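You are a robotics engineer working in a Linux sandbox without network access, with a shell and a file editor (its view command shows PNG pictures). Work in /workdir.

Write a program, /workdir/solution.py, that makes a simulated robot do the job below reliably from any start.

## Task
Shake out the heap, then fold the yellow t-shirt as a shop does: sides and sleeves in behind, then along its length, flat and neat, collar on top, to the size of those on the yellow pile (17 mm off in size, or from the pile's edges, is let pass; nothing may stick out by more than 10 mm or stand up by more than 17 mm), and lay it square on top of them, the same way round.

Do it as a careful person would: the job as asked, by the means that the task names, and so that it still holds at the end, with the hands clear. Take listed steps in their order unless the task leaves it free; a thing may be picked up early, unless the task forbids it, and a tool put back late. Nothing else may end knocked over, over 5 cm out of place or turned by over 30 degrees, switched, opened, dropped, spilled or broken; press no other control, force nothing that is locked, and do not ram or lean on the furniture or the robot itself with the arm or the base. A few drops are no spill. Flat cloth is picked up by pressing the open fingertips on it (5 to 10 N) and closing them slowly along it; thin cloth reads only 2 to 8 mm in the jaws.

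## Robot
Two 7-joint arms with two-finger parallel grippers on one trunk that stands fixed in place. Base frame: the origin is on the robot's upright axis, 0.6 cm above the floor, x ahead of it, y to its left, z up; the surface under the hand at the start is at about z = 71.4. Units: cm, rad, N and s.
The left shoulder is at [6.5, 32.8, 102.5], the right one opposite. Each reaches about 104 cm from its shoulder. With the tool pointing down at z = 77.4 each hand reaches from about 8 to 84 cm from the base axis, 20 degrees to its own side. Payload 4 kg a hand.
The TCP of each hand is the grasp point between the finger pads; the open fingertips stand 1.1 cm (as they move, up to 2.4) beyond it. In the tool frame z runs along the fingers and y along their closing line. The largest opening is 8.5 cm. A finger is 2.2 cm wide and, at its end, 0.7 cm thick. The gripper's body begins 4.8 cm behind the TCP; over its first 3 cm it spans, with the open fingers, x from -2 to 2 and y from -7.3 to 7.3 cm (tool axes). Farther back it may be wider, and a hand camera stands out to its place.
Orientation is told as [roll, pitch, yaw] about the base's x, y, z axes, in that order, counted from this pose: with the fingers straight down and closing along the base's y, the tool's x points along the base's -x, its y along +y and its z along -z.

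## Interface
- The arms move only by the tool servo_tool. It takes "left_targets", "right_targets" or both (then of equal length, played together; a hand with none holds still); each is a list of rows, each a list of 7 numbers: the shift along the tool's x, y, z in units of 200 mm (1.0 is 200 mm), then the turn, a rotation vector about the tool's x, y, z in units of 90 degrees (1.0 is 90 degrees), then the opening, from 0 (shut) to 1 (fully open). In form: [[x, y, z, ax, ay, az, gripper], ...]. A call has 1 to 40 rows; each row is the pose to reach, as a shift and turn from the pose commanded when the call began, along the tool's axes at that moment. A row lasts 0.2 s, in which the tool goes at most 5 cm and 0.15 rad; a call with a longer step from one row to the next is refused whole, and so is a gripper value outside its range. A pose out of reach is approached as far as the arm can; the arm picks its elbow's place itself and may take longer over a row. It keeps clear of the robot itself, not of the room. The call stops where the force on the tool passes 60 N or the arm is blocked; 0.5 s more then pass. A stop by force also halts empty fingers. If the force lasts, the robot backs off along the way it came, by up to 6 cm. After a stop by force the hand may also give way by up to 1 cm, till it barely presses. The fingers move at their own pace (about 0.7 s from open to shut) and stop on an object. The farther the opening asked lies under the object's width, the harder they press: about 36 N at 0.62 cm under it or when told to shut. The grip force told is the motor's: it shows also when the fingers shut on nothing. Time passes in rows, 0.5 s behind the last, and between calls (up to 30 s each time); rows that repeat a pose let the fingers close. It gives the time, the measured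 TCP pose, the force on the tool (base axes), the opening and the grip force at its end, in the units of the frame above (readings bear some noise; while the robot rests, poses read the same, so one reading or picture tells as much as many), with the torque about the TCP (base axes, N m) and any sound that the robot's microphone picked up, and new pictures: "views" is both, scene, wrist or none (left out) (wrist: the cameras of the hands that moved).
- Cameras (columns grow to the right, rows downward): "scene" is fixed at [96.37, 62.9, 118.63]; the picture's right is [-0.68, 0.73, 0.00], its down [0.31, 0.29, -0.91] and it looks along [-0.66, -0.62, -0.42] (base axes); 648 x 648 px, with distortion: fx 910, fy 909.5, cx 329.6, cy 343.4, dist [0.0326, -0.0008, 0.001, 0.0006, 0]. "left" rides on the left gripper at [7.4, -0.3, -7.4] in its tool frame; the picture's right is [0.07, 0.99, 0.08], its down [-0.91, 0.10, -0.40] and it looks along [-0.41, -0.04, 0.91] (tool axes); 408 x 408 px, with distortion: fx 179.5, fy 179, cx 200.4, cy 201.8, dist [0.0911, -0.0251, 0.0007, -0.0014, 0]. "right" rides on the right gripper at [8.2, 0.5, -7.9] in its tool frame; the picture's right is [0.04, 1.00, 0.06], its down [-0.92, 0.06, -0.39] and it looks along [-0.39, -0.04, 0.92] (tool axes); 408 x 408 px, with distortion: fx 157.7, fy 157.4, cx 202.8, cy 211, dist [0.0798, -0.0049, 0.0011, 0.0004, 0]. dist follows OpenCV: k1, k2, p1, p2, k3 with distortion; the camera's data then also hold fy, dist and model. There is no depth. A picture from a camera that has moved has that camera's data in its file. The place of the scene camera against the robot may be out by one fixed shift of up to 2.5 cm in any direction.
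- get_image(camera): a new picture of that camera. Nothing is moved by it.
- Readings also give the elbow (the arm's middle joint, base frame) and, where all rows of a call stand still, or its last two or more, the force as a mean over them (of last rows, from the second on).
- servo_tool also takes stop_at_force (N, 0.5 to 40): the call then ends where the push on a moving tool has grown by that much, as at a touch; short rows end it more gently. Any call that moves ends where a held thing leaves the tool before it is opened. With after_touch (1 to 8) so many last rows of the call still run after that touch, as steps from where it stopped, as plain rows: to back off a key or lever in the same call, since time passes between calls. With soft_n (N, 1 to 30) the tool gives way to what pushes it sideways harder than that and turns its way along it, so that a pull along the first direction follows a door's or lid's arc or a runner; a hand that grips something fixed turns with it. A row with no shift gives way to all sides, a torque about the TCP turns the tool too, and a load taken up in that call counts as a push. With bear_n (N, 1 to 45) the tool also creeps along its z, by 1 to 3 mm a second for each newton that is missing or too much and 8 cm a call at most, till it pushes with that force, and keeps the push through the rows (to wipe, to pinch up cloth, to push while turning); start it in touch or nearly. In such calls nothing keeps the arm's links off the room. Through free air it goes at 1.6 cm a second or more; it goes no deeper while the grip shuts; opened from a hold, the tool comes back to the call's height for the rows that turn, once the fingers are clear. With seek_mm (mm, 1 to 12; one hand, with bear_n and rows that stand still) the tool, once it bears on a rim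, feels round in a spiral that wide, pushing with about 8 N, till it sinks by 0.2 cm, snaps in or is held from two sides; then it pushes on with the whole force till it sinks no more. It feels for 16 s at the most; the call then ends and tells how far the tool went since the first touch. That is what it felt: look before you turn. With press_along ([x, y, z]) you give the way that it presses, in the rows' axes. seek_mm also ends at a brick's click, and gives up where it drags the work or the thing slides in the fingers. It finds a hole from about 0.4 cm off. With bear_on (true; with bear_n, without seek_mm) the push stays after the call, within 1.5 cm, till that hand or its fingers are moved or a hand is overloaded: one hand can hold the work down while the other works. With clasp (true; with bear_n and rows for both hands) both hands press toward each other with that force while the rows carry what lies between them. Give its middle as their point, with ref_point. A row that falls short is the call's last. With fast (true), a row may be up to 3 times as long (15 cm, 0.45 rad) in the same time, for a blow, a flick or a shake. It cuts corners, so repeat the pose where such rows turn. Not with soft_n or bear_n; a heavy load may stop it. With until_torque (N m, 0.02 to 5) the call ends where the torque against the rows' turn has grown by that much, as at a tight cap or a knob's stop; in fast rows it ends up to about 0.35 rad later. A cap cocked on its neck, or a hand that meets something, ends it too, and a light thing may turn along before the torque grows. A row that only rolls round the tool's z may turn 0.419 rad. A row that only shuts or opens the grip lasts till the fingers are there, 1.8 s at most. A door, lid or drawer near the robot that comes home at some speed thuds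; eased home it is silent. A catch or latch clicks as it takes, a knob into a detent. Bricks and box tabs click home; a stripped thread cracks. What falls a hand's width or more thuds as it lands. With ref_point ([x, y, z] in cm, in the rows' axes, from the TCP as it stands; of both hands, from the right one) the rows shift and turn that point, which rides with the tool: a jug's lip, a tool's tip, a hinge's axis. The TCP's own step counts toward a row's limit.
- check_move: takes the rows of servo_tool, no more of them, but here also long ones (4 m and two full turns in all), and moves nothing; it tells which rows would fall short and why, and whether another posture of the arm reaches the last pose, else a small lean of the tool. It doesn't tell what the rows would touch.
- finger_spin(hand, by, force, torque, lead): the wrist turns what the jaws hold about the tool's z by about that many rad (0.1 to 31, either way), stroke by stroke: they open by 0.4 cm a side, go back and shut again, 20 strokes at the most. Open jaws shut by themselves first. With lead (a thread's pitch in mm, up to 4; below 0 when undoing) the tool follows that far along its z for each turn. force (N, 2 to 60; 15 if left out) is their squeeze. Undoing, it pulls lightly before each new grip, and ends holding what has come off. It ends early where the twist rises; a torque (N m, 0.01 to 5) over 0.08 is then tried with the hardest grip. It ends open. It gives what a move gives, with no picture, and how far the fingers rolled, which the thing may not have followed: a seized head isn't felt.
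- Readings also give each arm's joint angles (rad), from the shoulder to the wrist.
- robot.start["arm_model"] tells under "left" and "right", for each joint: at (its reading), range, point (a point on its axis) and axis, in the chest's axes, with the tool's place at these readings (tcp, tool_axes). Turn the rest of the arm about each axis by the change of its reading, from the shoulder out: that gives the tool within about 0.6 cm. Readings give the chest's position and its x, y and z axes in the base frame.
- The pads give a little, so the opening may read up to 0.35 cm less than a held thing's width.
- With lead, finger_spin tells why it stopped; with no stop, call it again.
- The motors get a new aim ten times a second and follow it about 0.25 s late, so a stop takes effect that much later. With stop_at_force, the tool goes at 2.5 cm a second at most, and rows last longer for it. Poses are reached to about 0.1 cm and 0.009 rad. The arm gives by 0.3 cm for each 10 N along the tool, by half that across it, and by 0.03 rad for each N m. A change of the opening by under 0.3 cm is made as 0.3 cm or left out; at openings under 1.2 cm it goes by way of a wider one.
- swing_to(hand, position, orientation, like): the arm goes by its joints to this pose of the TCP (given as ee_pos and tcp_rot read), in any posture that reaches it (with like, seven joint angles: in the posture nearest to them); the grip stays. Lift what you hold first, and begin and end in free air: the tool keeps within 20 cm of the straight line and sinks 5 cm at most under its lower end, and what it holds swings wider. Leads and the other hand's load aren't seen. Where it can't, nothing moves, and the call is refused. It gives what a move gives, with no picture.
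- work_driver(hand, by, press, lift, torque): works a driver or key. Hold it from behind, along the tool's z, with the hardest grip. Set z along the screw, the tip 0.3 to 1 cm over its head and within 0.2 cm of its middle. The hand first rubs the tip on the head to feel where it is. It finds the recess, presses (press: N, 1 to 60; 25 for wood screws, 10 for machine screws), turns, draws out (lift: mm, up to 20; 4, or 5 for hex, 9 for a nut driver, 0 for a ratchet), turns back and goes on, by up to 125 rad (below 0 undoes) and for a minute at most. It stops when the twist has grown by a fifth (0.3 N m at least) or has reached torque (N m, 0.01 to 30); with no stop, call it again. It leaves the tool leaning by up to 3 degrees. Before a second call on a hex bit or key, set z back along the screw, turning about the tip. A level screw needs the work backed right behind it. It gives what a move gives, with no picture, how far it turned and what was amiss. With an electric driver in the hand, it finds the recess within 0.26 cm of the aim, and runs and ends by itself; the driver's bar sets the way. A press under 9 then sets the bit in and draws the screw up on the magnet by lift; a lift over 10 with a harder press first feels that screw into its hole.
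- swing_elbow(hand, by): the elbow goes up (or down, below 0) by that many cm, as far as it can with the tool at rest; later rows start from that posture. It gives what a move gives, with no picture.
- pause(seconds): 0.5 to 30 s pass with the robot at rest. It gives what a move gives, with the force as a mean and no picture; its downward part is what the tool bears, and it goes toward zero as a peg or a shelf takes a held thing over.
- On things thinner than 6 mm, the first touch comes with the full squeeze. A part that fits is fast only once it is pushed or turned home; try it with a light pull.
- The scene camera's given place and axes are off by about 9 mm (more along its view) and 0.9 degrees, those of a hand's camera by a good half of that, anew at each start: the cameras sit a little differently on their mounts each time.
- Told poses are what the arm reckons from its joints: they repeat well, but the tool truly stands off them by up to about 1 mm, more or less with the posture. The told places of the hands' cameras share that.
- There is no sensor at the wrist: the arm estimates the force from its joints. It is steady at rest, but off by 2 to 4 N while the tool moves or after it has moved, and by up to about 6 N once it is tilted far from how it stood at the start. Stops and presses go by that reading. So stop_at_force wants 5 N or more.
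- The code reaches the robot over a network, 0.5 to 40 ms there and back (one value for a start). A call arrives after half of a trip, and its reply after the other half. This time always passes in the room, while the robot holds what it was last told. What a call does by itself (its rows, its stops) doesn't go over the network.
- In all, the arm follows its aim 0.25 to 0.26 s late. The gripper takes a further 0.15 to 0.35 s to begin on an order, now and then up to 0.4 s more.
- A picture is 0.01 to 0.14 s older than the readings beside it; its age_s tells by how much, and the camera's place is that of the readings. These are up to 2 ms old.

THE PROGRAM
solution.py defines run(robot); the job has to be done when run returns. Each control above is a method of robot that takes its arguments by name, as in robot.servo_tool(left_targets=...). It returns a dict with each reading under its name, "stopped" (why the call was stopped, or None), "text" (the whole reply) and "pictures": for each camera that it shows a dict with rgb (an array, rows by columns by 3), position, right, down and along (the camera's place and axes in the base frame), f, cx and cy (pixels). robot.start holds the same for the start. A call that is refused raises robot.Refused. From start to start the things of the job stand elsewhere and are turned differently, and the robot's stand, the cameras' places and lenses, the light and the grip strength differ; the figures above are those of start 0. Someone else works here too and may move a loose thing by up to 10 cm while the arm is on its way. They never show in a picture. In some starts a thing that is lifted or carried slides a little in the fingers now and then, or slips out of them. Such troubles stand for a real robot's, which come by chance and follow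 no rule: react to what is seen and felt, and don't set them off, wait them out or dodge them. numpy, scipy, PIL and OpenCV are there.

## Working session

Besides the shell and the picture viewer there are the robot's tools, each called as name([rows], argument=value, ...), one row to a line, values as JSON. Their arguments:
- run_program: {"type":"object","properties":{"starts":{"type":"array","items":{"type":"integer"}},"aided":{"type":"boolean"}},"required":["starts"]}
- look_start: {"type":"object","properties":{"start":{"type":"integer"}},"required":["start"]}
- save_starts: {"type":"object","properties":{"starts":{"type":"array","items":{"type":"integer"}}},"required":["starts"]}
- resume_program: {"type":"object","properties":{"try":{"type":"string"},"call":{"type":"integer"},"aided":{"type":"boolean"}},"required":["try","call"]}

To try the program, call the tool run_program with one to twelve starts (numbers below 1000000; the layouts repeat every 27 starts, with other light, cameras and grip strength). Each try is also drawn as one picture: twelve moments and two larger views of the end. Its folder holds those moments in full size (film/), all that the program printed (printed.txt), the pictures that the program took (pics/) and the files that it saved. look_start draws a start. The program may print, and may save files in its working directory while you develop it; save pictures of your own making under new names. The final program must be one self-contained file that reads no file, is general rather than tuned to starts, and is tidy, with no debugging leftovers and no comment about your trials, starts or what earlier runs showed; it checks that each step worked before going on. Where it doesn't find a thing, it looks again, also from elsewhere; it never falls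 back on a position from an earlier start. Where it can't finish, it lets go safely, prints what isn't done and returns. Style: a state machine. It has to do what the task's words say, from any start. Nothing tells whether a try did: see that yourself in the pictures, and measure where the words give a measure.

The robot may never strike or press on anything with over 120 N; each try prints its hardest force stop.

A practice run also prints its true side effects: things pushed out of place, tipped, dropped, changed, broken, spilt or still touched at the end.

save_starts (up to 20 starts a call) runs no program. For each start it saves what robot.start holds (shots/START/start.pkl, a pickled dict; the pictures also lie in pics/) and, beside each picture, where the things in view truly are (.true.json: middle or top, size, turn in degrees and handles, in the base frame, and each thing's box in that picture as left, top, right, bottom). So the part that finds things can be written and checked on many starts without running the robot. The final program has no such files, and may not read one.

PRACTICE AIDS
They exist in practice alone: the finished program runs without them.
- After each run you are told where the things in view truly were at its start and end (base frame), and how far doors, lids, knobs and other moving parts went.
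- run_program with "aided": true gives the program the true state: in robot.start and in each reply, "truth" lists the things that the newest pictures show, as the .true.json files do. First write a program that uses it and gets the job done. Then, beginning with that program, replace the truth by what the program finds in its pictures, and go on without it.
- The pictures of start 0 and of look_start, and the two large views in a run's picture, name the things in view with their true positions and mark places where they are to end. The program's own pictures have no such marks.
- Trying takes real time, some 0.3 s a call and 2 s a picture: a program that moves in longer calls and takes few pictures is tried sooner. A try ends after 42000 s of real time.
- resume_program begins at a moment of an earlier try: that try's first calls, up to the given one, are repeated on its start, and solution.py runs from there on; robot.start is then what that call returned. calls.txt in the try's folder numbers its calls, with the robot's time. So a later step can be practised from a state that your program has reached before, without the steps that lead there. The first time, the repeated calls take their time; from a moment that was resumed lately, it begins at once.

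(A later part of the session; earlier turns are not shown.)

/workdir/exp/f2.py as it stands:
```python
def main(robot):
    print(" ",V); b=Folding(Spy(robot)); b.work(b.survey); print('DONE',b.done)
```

View /workdir/view/a.png

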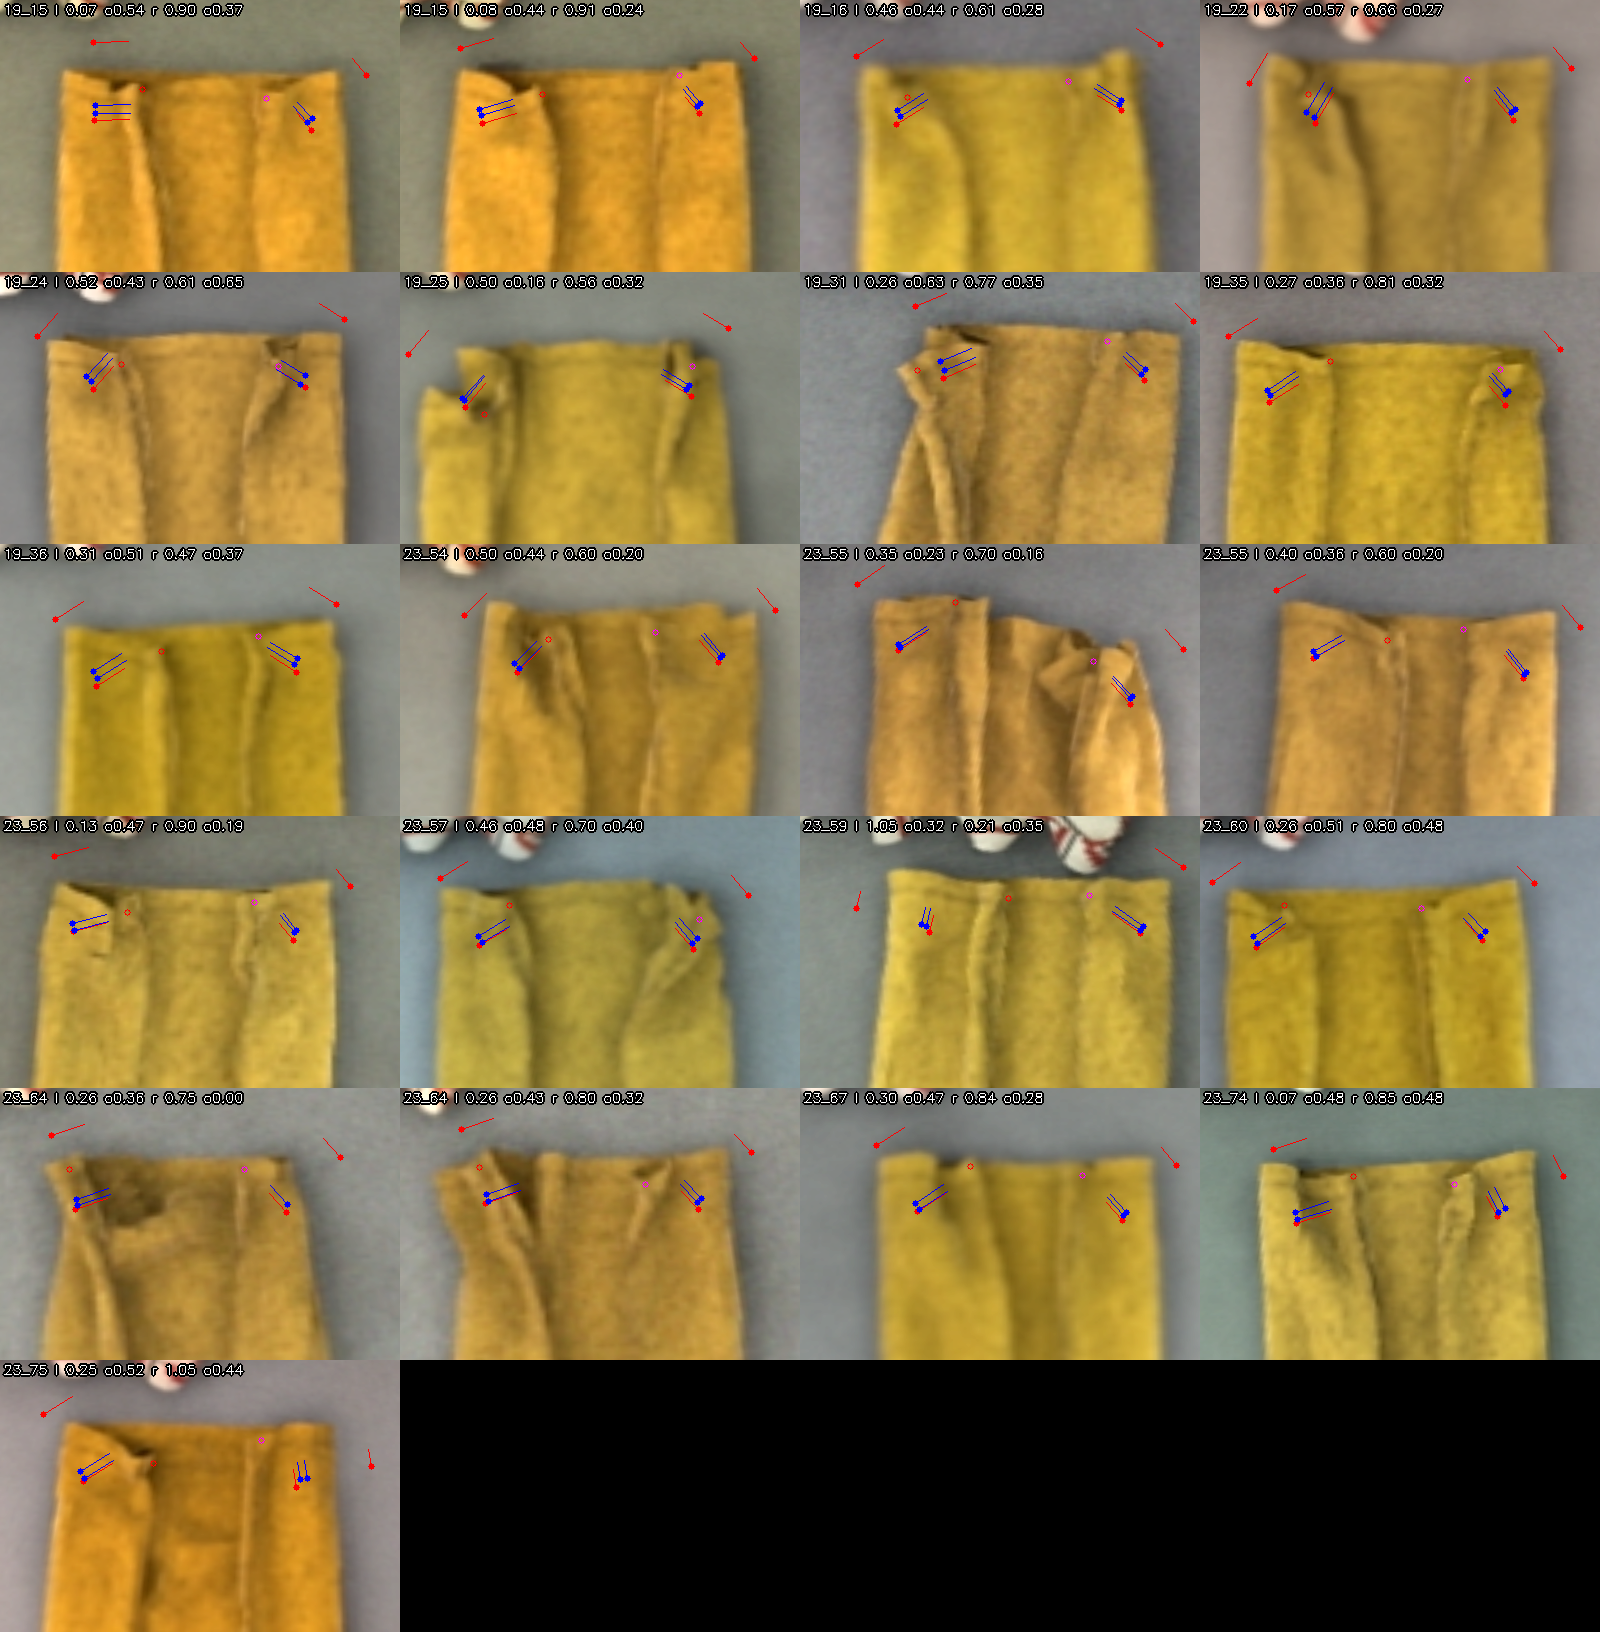

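```bash
cd /workdir && ls && wc -l src/* exp/dev.py exp/lib.py exp/f2.py && cat mk.sh rs.sh && cat src/s_states.py
```

```text
exp
mk.sh
old
pics
rs.sh
runs
shots
solution.py
src
start0
tools
view
  281 src/a_motion.py
  323 src/b_vision.py
  124 src/c_shirt.py
  185 src/m_bench.py
  223 src/n_hands.py
  430 src/s_states.py
   56 exp/dev.py
   28 exp/lib.py
    2 exp/f2.py
 1652 total
#!/bin/bash
cd /workdir; cat src/[a-y]_*.py exp/dev.py exp/lib.py exp/$1.py > solution.py; python3 tools/lint.py solution.py; date
#!/bin/bash
# rs.sh RUN CALL 'variants'
cat > /workdir/exp/r.py <<F
def main(robot):
    V.update(dict($3)); print(" ",V); b,state=resumed(robot,'$1',$2); b.work(state)
F
/workdir/mk.sh r


# ---------------------------------------------------------------- the job

FOLDED = np.array([22.3, 18.5])           # length and width of a shirt on the pile
FOLDED_PRINT = np.array([-3.5, 0.8])      # the middle of its print
SETTLING = np.array([0.3, 0.5])           # how much longer and wider it gets on its way there
HEM_SHORT = 1.3          # how far short of the collar's tips the hem is to end
CURL = 0.8               # how far outside a side's crease the fold is aimed
HEM_BITE = 2.5


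def blend(a, b, share, turn):
    """The frame that share of the way from a to b, which differ by that turn."""
    return Frame(a.origin + share * (b.origin - a.origin), a.angle + share * turn)


def arc(xy, crease, land):
    """The course that folds a held point over a crease (a frame on it that points the way of the fold)."""
    radius = -crease.into(xy)[0]
    return [Stop(xy + crease.ahead * radius * (t + (1 - np.cos(np.pi * t)) / 2),
                 np.sin(np.pi * t) * (0.8 * radius + 0.3) + land * t, over=t) for t in np.arange(1, 7) / 6]


class Folding(Hands):
    """The state machine. Each state is a method that gives the next state, or None at the end."""

    def __init__(self, robot):
        super().__init__(robot)
        self.place = None         # where the shirt is to lie flat, front down
        self.blot = None          # the cloth as last seen
        self.shirt = None         # the shirt's own frame as last seen
        self.laid = None          # the frame between the hands that have just spread it on the table
        self.corners = []         # (tip, way inward) of the two corners to take next
        self.shaken = False
        self.face_up = True
        self.troubles = 0
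        self.done = False

    def work(self, state):
        """Runs the states; after a step that fails, the shirt is put down and looked at anew."""
        while state:
            mark(self, state)  #DEV
            try:
                state = state()
            except (Trouble, self.robot.Refused) as trouble:
                print(f"{state.__name__}: {trouble}")
                self.troubles += 1
                if state == self.finish:
                    return
                state = self.finish if self.place is None or self.troubles > V['troubles'] else self.recover
            if state in (self.shake_out, self.lift_by_tips, self.lift_by_hem) and self.reading["time"] > V['seconds']:
                state = self.finish

    # -- seeing the cloth

    def look(self, xy=None, span=54.0, height=0.3, hand=None, park=True):
        """Finds the cloth in a picture that takes in so much of the table round a place."""
        xy = self.place.out((21, 0)) if xy is None else xy
        near = self.nearer_hand(xy)
        for h, wider in ((hand, 0), (hand, 8)) if hand else ((near, 0), (other(near), 0), (near, 10)):
            turn = np.clip(wrap(self.table.edge.angle - self.arm[h].bearing(xy)), -0.6, 0.6)
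            view = self.overlook(h, xy, span + wider, turn, park)
            if view is None:
                continue
            self.follow_pile(view, 2.5)
            pile = np.c_[np.tile(self.pile.out(rectangle(24, 20)), (2, 1)), [self.z] * 4 + [self.pile_z] * 4]
            self.blot = find_cloth(view, self.centre, self.z + height, pile)
            if self.blot:
                if park: snap(self)  #DEV
                return self.blot
        raise Trouble("the shirt wasn't seen")

    def is_face_up(self, flat):
        """Whether the front of the shirt's lower part faces up; as believed where that can't be seen."""
        if self.blot.grid.area(self.blot.inked) < 3:
            return self.face_up and not flat
        return self.blot.grid.area(self.blot.wheels) > 0.8

    # -- states

    def survey(self):
        self.look_round()
        self.calibrate_cameras()
        heap = self.map_table()
        self.touch_table(heap)
        self.place = self.choose_place()
        save_survey(self, heap)  #DEV
        return self.sort_out

    def choose_place(self):
        """The best place for the flat shirt: collar at the near edge, clear of things, hem in reach."""
        edge = self.table.edge

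        def cost(place):
            rim = self.off_things(place.out(RIM))
            reach = max(np.linalg.norm(place.out((2, -8 * SIDE[h])) - self.arm[h].shoulder[:2]) for h in HANDS)
            ledge = edge.into(place.out([[41.6, 9.3], [41.6, -9.3]]))[:, 0].min()
            return (2 * max(0, 3.5 - rim[RIM[:, 0] > 20].min()) + 2 * max(0, 4 - rim[RIM[:, 0] < 20].min())
                    + 0.05 * max(0, reach - 88) ** 2 + 1.5 * max(0, 0.5 - ledge) ** 2 + 0.3 * ledge
                    + 20 * wrap(place.angle + np.pi - edge.angle) ** 2)

        middle = edge.into(self.centre)[1]
        return min((Frame(edge.out((v, middle + u)), edge.angle + np.pi + turn) for v, u, turn
                    in product(np.arange(40, 46, 0.5), np.arange(-12, 12.1, 0.5), np.arange(-0.2, 0.21, 0.1))), key=cost)

    def sort_out(self):
        """Looks how the shirt lies, and picks what brings it nearer to lying flat on its front."""
        laid, self.laid = self.laid, None
        blot = self.look()
        if self.off_things(self.place.out(RIM)).min() < 1:
            self.place = self.choose_place()
        agreement, self.shirt = blot.hem()
        print('SEEN area %.0f hem %.2f ink %.1f/%.1f' % (blot.area, agreement, blot.grid.area(blot.inked), blot.grid.area(blot.wheels)))  #DEV
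        if not self.shaken or blot.area < 500:
            return self.shake_out
        if agreement < 0.87:
            return self.pick_corners(laid) if laid else self.shake_out
        body = blot.fit(BODY_RIM, self.shirt)
        flat = blot.agreement(BODY_RIM, body) > 0.8 and abs(body.into(self.shirt.origin)[0]) < 2.5
        self.face_up = self.is_face_up(flat)
        print('   flat %.2f up %s rolled %.1f off' % (blot.agreement(BODY_RIM, body), self.face_up, body.into(self.shirt.origin)[0]), self.place.into(body.origin), np.degrees(wrap(body.angle - self.place.angle)))  #DEV
        if not flat or self.face_up or abs(wrap(body.angle - self.place.angle)) > 0.25 \
                or np.linalg.norm(body.origin - self.place.origin) > 5:
            self.corners = [blot.corner(self.shirt, xy) for xy in HEM_CORNERS]
            return self.lift_by_hem
        self.shirt = body
        return self.fold_first_side

    def pick_corners(self, laid):
        """Picks the ends of a straight edge as long as the hem, or else those of the longest diagonal."""
        blot = self.blot
        x, y = laid.into(blot.outline).T
        ends = [blot.outline[np.argmax(x + side * y)] for side in (1, -1)]
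        edges = [(end, tip) for end, tip in product(ends, blot.tips(2.5))
                 if 25 < np.linalg.norm(tip - end) < 34 and laid.into(tip)[0] < -15 and blot.bend(end, tip) < 1.85]
        if edges:
            a, b = min(edges, key=lambda edge: blot.bend(*edge))
            if across(b - a) @ (blot.middle - a) < 0:
                a, b = b, a
            self.shirt = Frame((a + b) / 2, angle_of(across(b - a)))
            self.face_up = self.is_face_up(blot.area > 1250)
        else:
            a, b = max(product(ends, blot.outline[x < x.min() + 2.5]), key=lambda pair: np.linalg.norm(pair[0] - pair[1]))
        self.corners = [(tip, blot.inward(tip)) for tip in (a, b)]
        print('PICK', bool(edges), laid.into(a), laid.into(b))  #DEV
        return self.lift_by_hem if edges else self.lift_by_tips if np.linalg.norm(a - b) > 40 else self.shake_out

    def shake_out(self):
        """Shakes the shirt from one hand, then from its lowest end, and takes the end that is lowest then."""
        blot = self.blot
        tip = blot.outline[np.argmax(np.linalg.norm(blot.outline - blot.middle, axis=1)
                                     + 3 * np.minimum(self.table.grid.read(self.table.room, blot.outline), 6))]
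        hand = self.nearer_hand(tip)
        self.take_end(hand, tip, park=True)
        self.trail(hand)
        self.let_go(hand)
        self.go({hand: self.parked(hand, self.centre), other(hand): self.raised(other(hand), self.at[other(hand)], self.z + 20)}, step=9)
        self.trail(other(hand))
        self.shaken = True
        return self.spread

    def take_end(self, hand, tip, park=False):
        grip = self.grip_at(tip, self.blot.inward(tip), 3.0, strict=0.3)
        for _, p, shut in self.pinches(hand, grip):
            if park or self.clearance({hand: p}) > 2:
                return self.pinch({hand: [p, shut]}, park)
        raise Trouble("the shirt's end can't be reached")

    def trail(self, hand):
        """Shakes the held shirt, trails it over the table, and takes its last end with the other hand."""
        line = Frame(self.place.out((22, 0)), self.table.edge.angle + SIDE[hand] * np.pi / 2)
        self.carry({hand: self.raised(hand, self.at[hand], self.z + 22)},
                   {hand: self.carrying(hand, line.out((-12, 0)), 58)}, step=9)
        self.shake(hand)
        self.carry({hand: self.carrying(hand, line.out((-14, 0)), 50)},
                   {hand: self.carrying(hand, line.out((23, 0)), 17)}, step=6)
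        outline = self.look(line.out((-8, 0)), 40, 0.6, other(hand), park=False).outline
        away = outline - self.at[hand][:2]
        self.take_end(other(hand), outline[np.argmax(np.linalg.norm(away, axis=1) * (away @ line.ahead < 0))])

    def lift_by_tips(self):
        """Takes the two corners that were picked, to spread the shirt between them."""
        edge = self.table.edge
        grips = [self.grip_at(*corner, 2.6, strict=0.5) for corner in sorted(self.corners, key=lambda c: -c[0] @ edge.left)]
        turn = wrap(angle_of(edge.left) - angle_of(grips[0].xy - grips[1].xy))
        paths = self.plan(grips, [[Stop(g.xy, 20, turn, 0)] for g in grips], edge.ahead, HANDS)
        if not paths:
            return self.shake_out
        self.pinch(paths)
        return self.spread

    def spread(self):
        """Stretches and shakes the shirt between both hands, and draws it over the near edge onto the table."""
        span = (self.at["left"] - self.at["right"])[:3]
        start = Frame((self.at["left"] + self.at["right"]) / 2, angle_of(span) - np.pi / 2)
        edge = self.table.edge
        lane = Frame(edge.out((0, edge.into(self.place.out((22, 0)))[1])), edge.angle)
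        turn, width = wrap(edge.angle - start.angle), np.linalg.norm(span) - 3
        yaws = {h: self.at[h][YAW] for h in HANDS}

        def station(ahead, height, share=1.0, aside=0.0, narrower=0.0):
            frame = blend(start, Frame(lane.out((ahead, aside)), 0), share, turn)
            return self.carrying_pair(frame, width - narrower, height, {h: yaws[h] + share * turn for h in HANDS})

        def crowding(end):
            aside, narrower = end
            room = self.off_things(lane.out([[33, aside + s * (width - narrower) / 2] for s in (1, -1)]))
            return 4 * np.maximum(6.5 - room, 0).sum() + narrower + 0.7 * abs(aside)

        self.carry(*[station(6, 20 + 28 * share, share) for share in np.linspace(0, 1, 4)], step=8)
        self.shake(*HANDS)
        while width < 52 and (self.force("right") - self.force("left"))[:2] @ edge.left < 8:
            width += 2
            self.carry(station(6, 48))
        width -= 2
        print('WIDTH', width)  #DEV
        self.carry(station(6, 48))
        self.shake(*HANDS)
        aside, narrower = min(product(range(-7, 8), range(11)), key=crowding)
        print('END', aside, narrower)  #DEV
        self.carry(station(-6, 44, aside=aside), station(-3, 12, aside=aside), station(26, 10, aside=aside),
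                   station(33, 4, aside=aside, narrower=narrower))
        self.laid, self.face_up = Frame(lane.out((33, aside)), lane.angle), True
        self.let_go(*HANDS)
        return self.sort_out

    def hem_plan(self, hem, corners, goal, over, by_edge):
        """Paths that take the shirt by its hem's corners and lay it in the goal, turned over or not."""
        grips = [self.grip_at(*corner, HEM_BITE) for corner in corners]
        way = -1 if over else 1
        turn = wrap(angle_of(way * goal.ahead) - hem.angle)
        if abs(turn) > 2.3:
            return None
        inset = HEM_BITE / np.sqrt(2)
        back = self.table.edge.into(goal.origin)[0]
        laying = ([(back - 6, 48), (back + 5, 44), (back + 3, 12), (back / 2, 9)] if by_edge else [(26, 48), (26, 36), (15, 18)])
        laying = [(*s, 0.5) for s in laying] + [(inset + 5, 5, 0.2 + 0.6 * over), (inset, 0.8, over)]
        frames = [Frame(goal.out((x, 0)), hem.angle + turn) for x, _, _ in laying]
        start = Frame(hem.out((9, 0)), hem.angle)
        courses = []
        for side in (1, -1):
            held = (0, side * (HEM[1] - inset))
            courses.append([Stop(blend(start, frames[0], share, turn).out(held), height, share * turn)
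                            for share, height in ((0, 16), (0.25, 32), (0.6, 44))]
                           + [Stop(frame.out(held), height, turn, part)
                              for frame, (_, height, part) in zip(frames, laying)])
        return self.plan(grips, courses, hem.ahead)

    def lift_by_hem(self):
        """Lays the shirt on its front in its place; or sideways first, where the hands have to change corners."""
        goal = self.place
        paths = self.hem_plan(self.shirt, self.corners, goal, self.face_up, True)
        sign = SIDE[self.nearer_hand(self.centre)]
        for turn in sign * np.array([-1.5, -1.7, -1.9, 1.5, 1.3, 1.7, -1.3]):
            if not paths:
                goal = Frame(self.place.out((24, 0)) - 15 * heading(self.place.angle + turn), self.place.angle + turn)
                later = [(goal.out(xy), unit(goal.ahead - np.sign(xy[1]) * goal.left)) for xy in HEM_CORNERS]
                paths = (self.hem_plan(goal, later, self.place, False, True)
                         and self.hem_plan(self.shirt, self.corners, goal, self.face_up, False))
                print('SIDEWAYS', turn, bool(paths))  #DEV
        if not paths:
            return self.shake_out
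        self.pinch(paths)
        self.follow(paths, 0, 4, step=8)
        if goal is self.place:
            self.shake(*HANDS)
        self.follow(paths, 4)
        self.shirt, self.face_up = goal, False
        self.wipe_off({h: unit(np.sign(goal.into(self.at[h][:2])[1]) * goal.left - goal.ahead) for h in HANDS})
        return self.sort_out if goal is self.place else self.change_corners

    def change_corners(self):
        """Finds the hem's corners where they have just been laid."""
        blot = self.look()
        self.corners = [blot.corner(self.shirt, xy) for xy in HEM_CORNERS]
        off = np.linalg.norm(self.shirt.into([tip for tip, _ in self.corners]) - HEM_CORNERS, axis=1)
        print('CORNERS', off)  #DEV
        return self.lift_by_hem if off.max() < 4 else self.sort_out

    def fold(self, grips, crease, landings):
        """Folds the gripped cloth over a crease, with a hand for each grip, and sets it down at these heights."""
        way = crease.ahead
        paths = self.plan(grips, [arc(g.xy, crease, land) for g, land in zip(grips, landings)], way)
        if not paths:
            raise Trouble("the fold is out of reach")
        self.pinch(paths)
        self.follow(paths, 0, 3, step=3.0)
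        self.follow(paths, 3, step=3.0)
        self.wipe_off({h: 2 * (g.inward @ way) * way - g.inward for h, g in zip(paths, grips)})

    def fold_side(self, side, line):
        """Folds in a side and its sleeve along a line of the shirt's frame."""
        shirt, blot, flip = self.shirt, self.blot, np.array([1, side])
        outward = side * shirt.left
        low, high = shirt.out(line) + CURL * outward
        corner, inward = blot.corner(shirt, HEM * flip)
        cuff = blot.farthest(outward, shirt.out(SLEEVE * flip), 7)
        grips = [self.grip_at(corner, unit(inward - 0.3 * outward), 3.5, giving_way=shirt.ahead),
                 self.grip_at(cuff, blot.inward(cuff), 3.0, strict=0.5)]
        self.fold(grips, Frame(low, angle_of(high - low) - side * np.pi / 2), (1.1, 1.3))

    def fold_first_side(self):
        """Folds in the side that is toward the pile."""
        self.fold_side(1, CREASE)
        rim = RIM[(RIM[:, 1] < 7) & (RIM[:, 1] > -16)]
        self.shirt = self.look(self.shirt.out((21, 0)), height=0.5).fit(rim, self.shirt)
        print('SIDE', self.blot.agreement(rim, self.shirt), profile(self.blot, self.shirt, (2, 10, 20, 30, 38)))  #DEV
        if self.blot.agreement(rim, self.shirt) < 0.7 or np.abs(self.blot.flank(self.shirt, CREASE) - CREASE).max() > 2:
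            raise Trouble("the first side doesn't lie neatly")
        return self.fold_second_side

    def fold_second_side(self):
        """Folds in the other side, at the pile's width from the first crease."""
        self.fold_side(-1, self.blot.flank(self.shirt, CREASE) - CREASE * [0, 2])
        strip, length, width = self.look(self.shirt.out((21, 0)), height=0.9).box(self.shirt.angle)
        print('STRIP', length, width, self.blot.excess(strip, length, width), profile(self.blot, self.shirt, (2, 10, 20, 30, 38)))  #DEV
        if abs(width - CREASE[:, 1].sum()) > 2 or length < 40 or self.blot.excess(strip, length, width) > 2:
            raise Trouble("the second side doesn't lie neatly")
        return self.fold_length

    def end_grips(self, frame, aside, bite, thick, toe_in):
        """Grips through all layers on the rear end of a folded piece, so far to each side of its middle line."""
        grips = []
        for side in (1, -1):
            line = frame.out(np.linspace((-30, side * aside), (0, side * aside), 300))
            xy = line[np.argmax(self.blot.inside(line) > 0)] + bite * frame.ahead
            grips.append(Grip(xy, unit(frame.ahead - toe_in * side * frame.left), max(4.8, bite + 1.4), 0.6, thick))
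        return grips

    def fold_length(self):
        """Folds the hem onto the shoulders."""
        strip, _, width = self.blot.box(self.shirt.angle)
        self.fold(self.end_grips(strip, width / 2 - V['in2'], 2.8, 0.35, 0.3),
                  Frame(strip.out((-V['short'] / 2, 0)), strip.angle), (V['land2'], V['land2']))
        self.shirt = Frame(strip.out((FOLDED[0] / 2, 0)), strip.angle)
        return self.stack

    def measure_fold(self):
        """Finds the folded shirt and checks its shape."""
        self.shirt, *size = self.look(self.shirt.origin, 42, 1.5).box(self.shirt.angle)
        print('PACKET', *size, self.blot.excess(self.shirt, *size), profile(self.blot, self.shirt, (-8, -4, 0, 4, 8)))  #DEV
        if np.abs(size + SETTLING - FOLDED).max() > V['tol'] + 1.4 or self.blot.excess(self.shirt, *size) > V['tol'] + 1.1:
            raise Trouble("the fold isn't neat")

    def find_pile(self):
        for hand, distance in ((self.nearer_hand(self.pile.origin), 34), ("left", 50), ("right", 50)):
            view = self.watch(hand, self.pile.origin, self.pile_z, distance)
            if view and self.follow_pile(view, 0.7):
                return
        raise Trouble("the pile wasn't seen")

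    def stack(self):
        """Lifts the folded shirt by its fold, and draws it over the pile's far end onto the pile, front up."""
        self.find_pile()
        self.measure_fold()
        packet, pile = self.shirt, Frame(self.pile.origin, self.pile.angle + np.pi)
        grips = self.end_grips(packet, V['aside4'], V['bite4'], V['thick4'], V['toe4'])
        turn, top = wrap(pile.angle - packet.angle), self.pile_z - self.z
        courses = []
        for grip in grips:
            x, y = packet.into(grip.xy)
            courses.append([Stop(packet.out((x + ahead, y)), height, 0, over)
                            for ahead, height, over in V['up4']]
                           + [Stop(pile.out((ahead, y * V['wide4'])), top + height, turn, over)
                              for ahead, height, over in (*V['down4'], (V['more4'] - x, V['land4'], 1.0))])
        paths = self.plan(grips, courses, packet.ahead)
        if not paths:
            raise Trouble("the pile is out of reach")
        self.pinch(paths)
        self.follow(paths, 0, 3, step=3.0)
        self.follow(paths, 3, 6, step=3.5)
        self.follow(paths, 6, step=2.0)
        self.wipe_off({h: unit(pile.ahead + 0.2 * s * pile.left) for h, s in zip(paths, (1, -1))}, 3.0)
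        return self.check

    def check(self):
        """Looks whether the shirt lies flat and square on the pile, print up and the same way round."""
        near = self.nearer_hand(self.pile.origin)
        for hand, wider in ((near, 0), (other(near), 0), (near, 8)):
            views = [self.overlook(hand, self.pile.origin, span + wider, aside=aside)
                     for span, aside in ((44, 0), (36, 0.2), (36, -0.2))]
            self.blot = blot = all(views) and find_cloth(views[0], self.pile.origin, self.pile_z + 2.0, None)
            if blot:
                break
        else:
            raise Trouble("the pile wasn't seen")
        top, *size = blot.box(self.pile.angle)
        grid = Grid(self.pile.origin, FOLDED - 2.5, 0.25, self.pile.angle)
        usual, highest = np.percentile(relief(views, grid, self.pile_z + np.arange(0, 8, 0.1)), [50, 97]) - self.pile_z
        print('RESULT', self.pile.into(top.origin), np.degrees(top.angle - self.pile.angle), *size, blot.excess(self.pile, *FOLDED), blot.excess(top, *size), 'HEIGHT', usual + self.pile_z - self.z, highest + self.pile_z - self.z, blot.grid.area(blot.inked), blot.inked.any() and self.pile.into(blot.grid.middle(blot.inked)), profile(blot, self.pile, (-8, -4, 0, 4, 8)))  #DEV
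        self.done = (blot.excess(self.pile, *FOLDED) < V['tol'] + 1.6 and highest - usual < V['tol'] + 1.6
                     and blot.grid.area(blot.inked) > 35
                     and np.linalg.norm(self.pile.into(blot.grid.middle(blot.inked)) - FOLDED_PRINT) < 3)
        if self.done and V['pat']: pat(self, grid, relief(views, grid, self.pile_z + np.arange(0, 8, 0.1)))  #DEV
        return self.finish if self.done else self.take_back

    def take_back(self):
        """Takes a shirt that lies badly off the pile again."""
        hand = self.nearer_hand(self.pile.origin)
        grip = Grip(self.pile.out((5, 0)), self.pile.ahead, 4.0, 0.0, 0.0)
        for _, p, shut in self.pinches(hand, grip, floor=self.pile_z - self.z + 1.5)[:1]:
            self.pinch({hand: [p, shut]})
        raise Trouble("the shirt didn't lie neatly on the pile")

    def recover(self):
        """Brings what the hands still hold over the middle of the table, and lets it go there."""
        hands = [h for h in HANDS if self.holds(h)]
        if hands:
            hand = hands[0]
            self.let_go(other(hand))
            self.go({h: self.raised(h, self.at[h], max(self.at[h][Z], self.z + 12)) for h in HANDS})
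            self.travel({other(hand): self.parked(other(hand), self.centre)})
            self.go({hand: self.raised(hand, self.at[hand], self.z + 50)},
                    *({hand: self.carrying(hand, self.centre, height)} for height in (55, 10)), step=7)
        self.let_go(*HANDS)
        return self.sort_out

    def finish(self):
        """Lets go, takes the hands clear, and says what is left undone."""
        if any(self.holds(h) for h in HANDS):
            self.recover()
        if self.centre is not None:
            self.travel({h: self.parked(h, self.centre) for h in HANDS})


def run(robot):
    job = Folding(robot)
    job.work(job.survey)
    print("The shirt lies folded on the pile." if job.done else "Not done: the shirt isn't folded and on the pile.")
```

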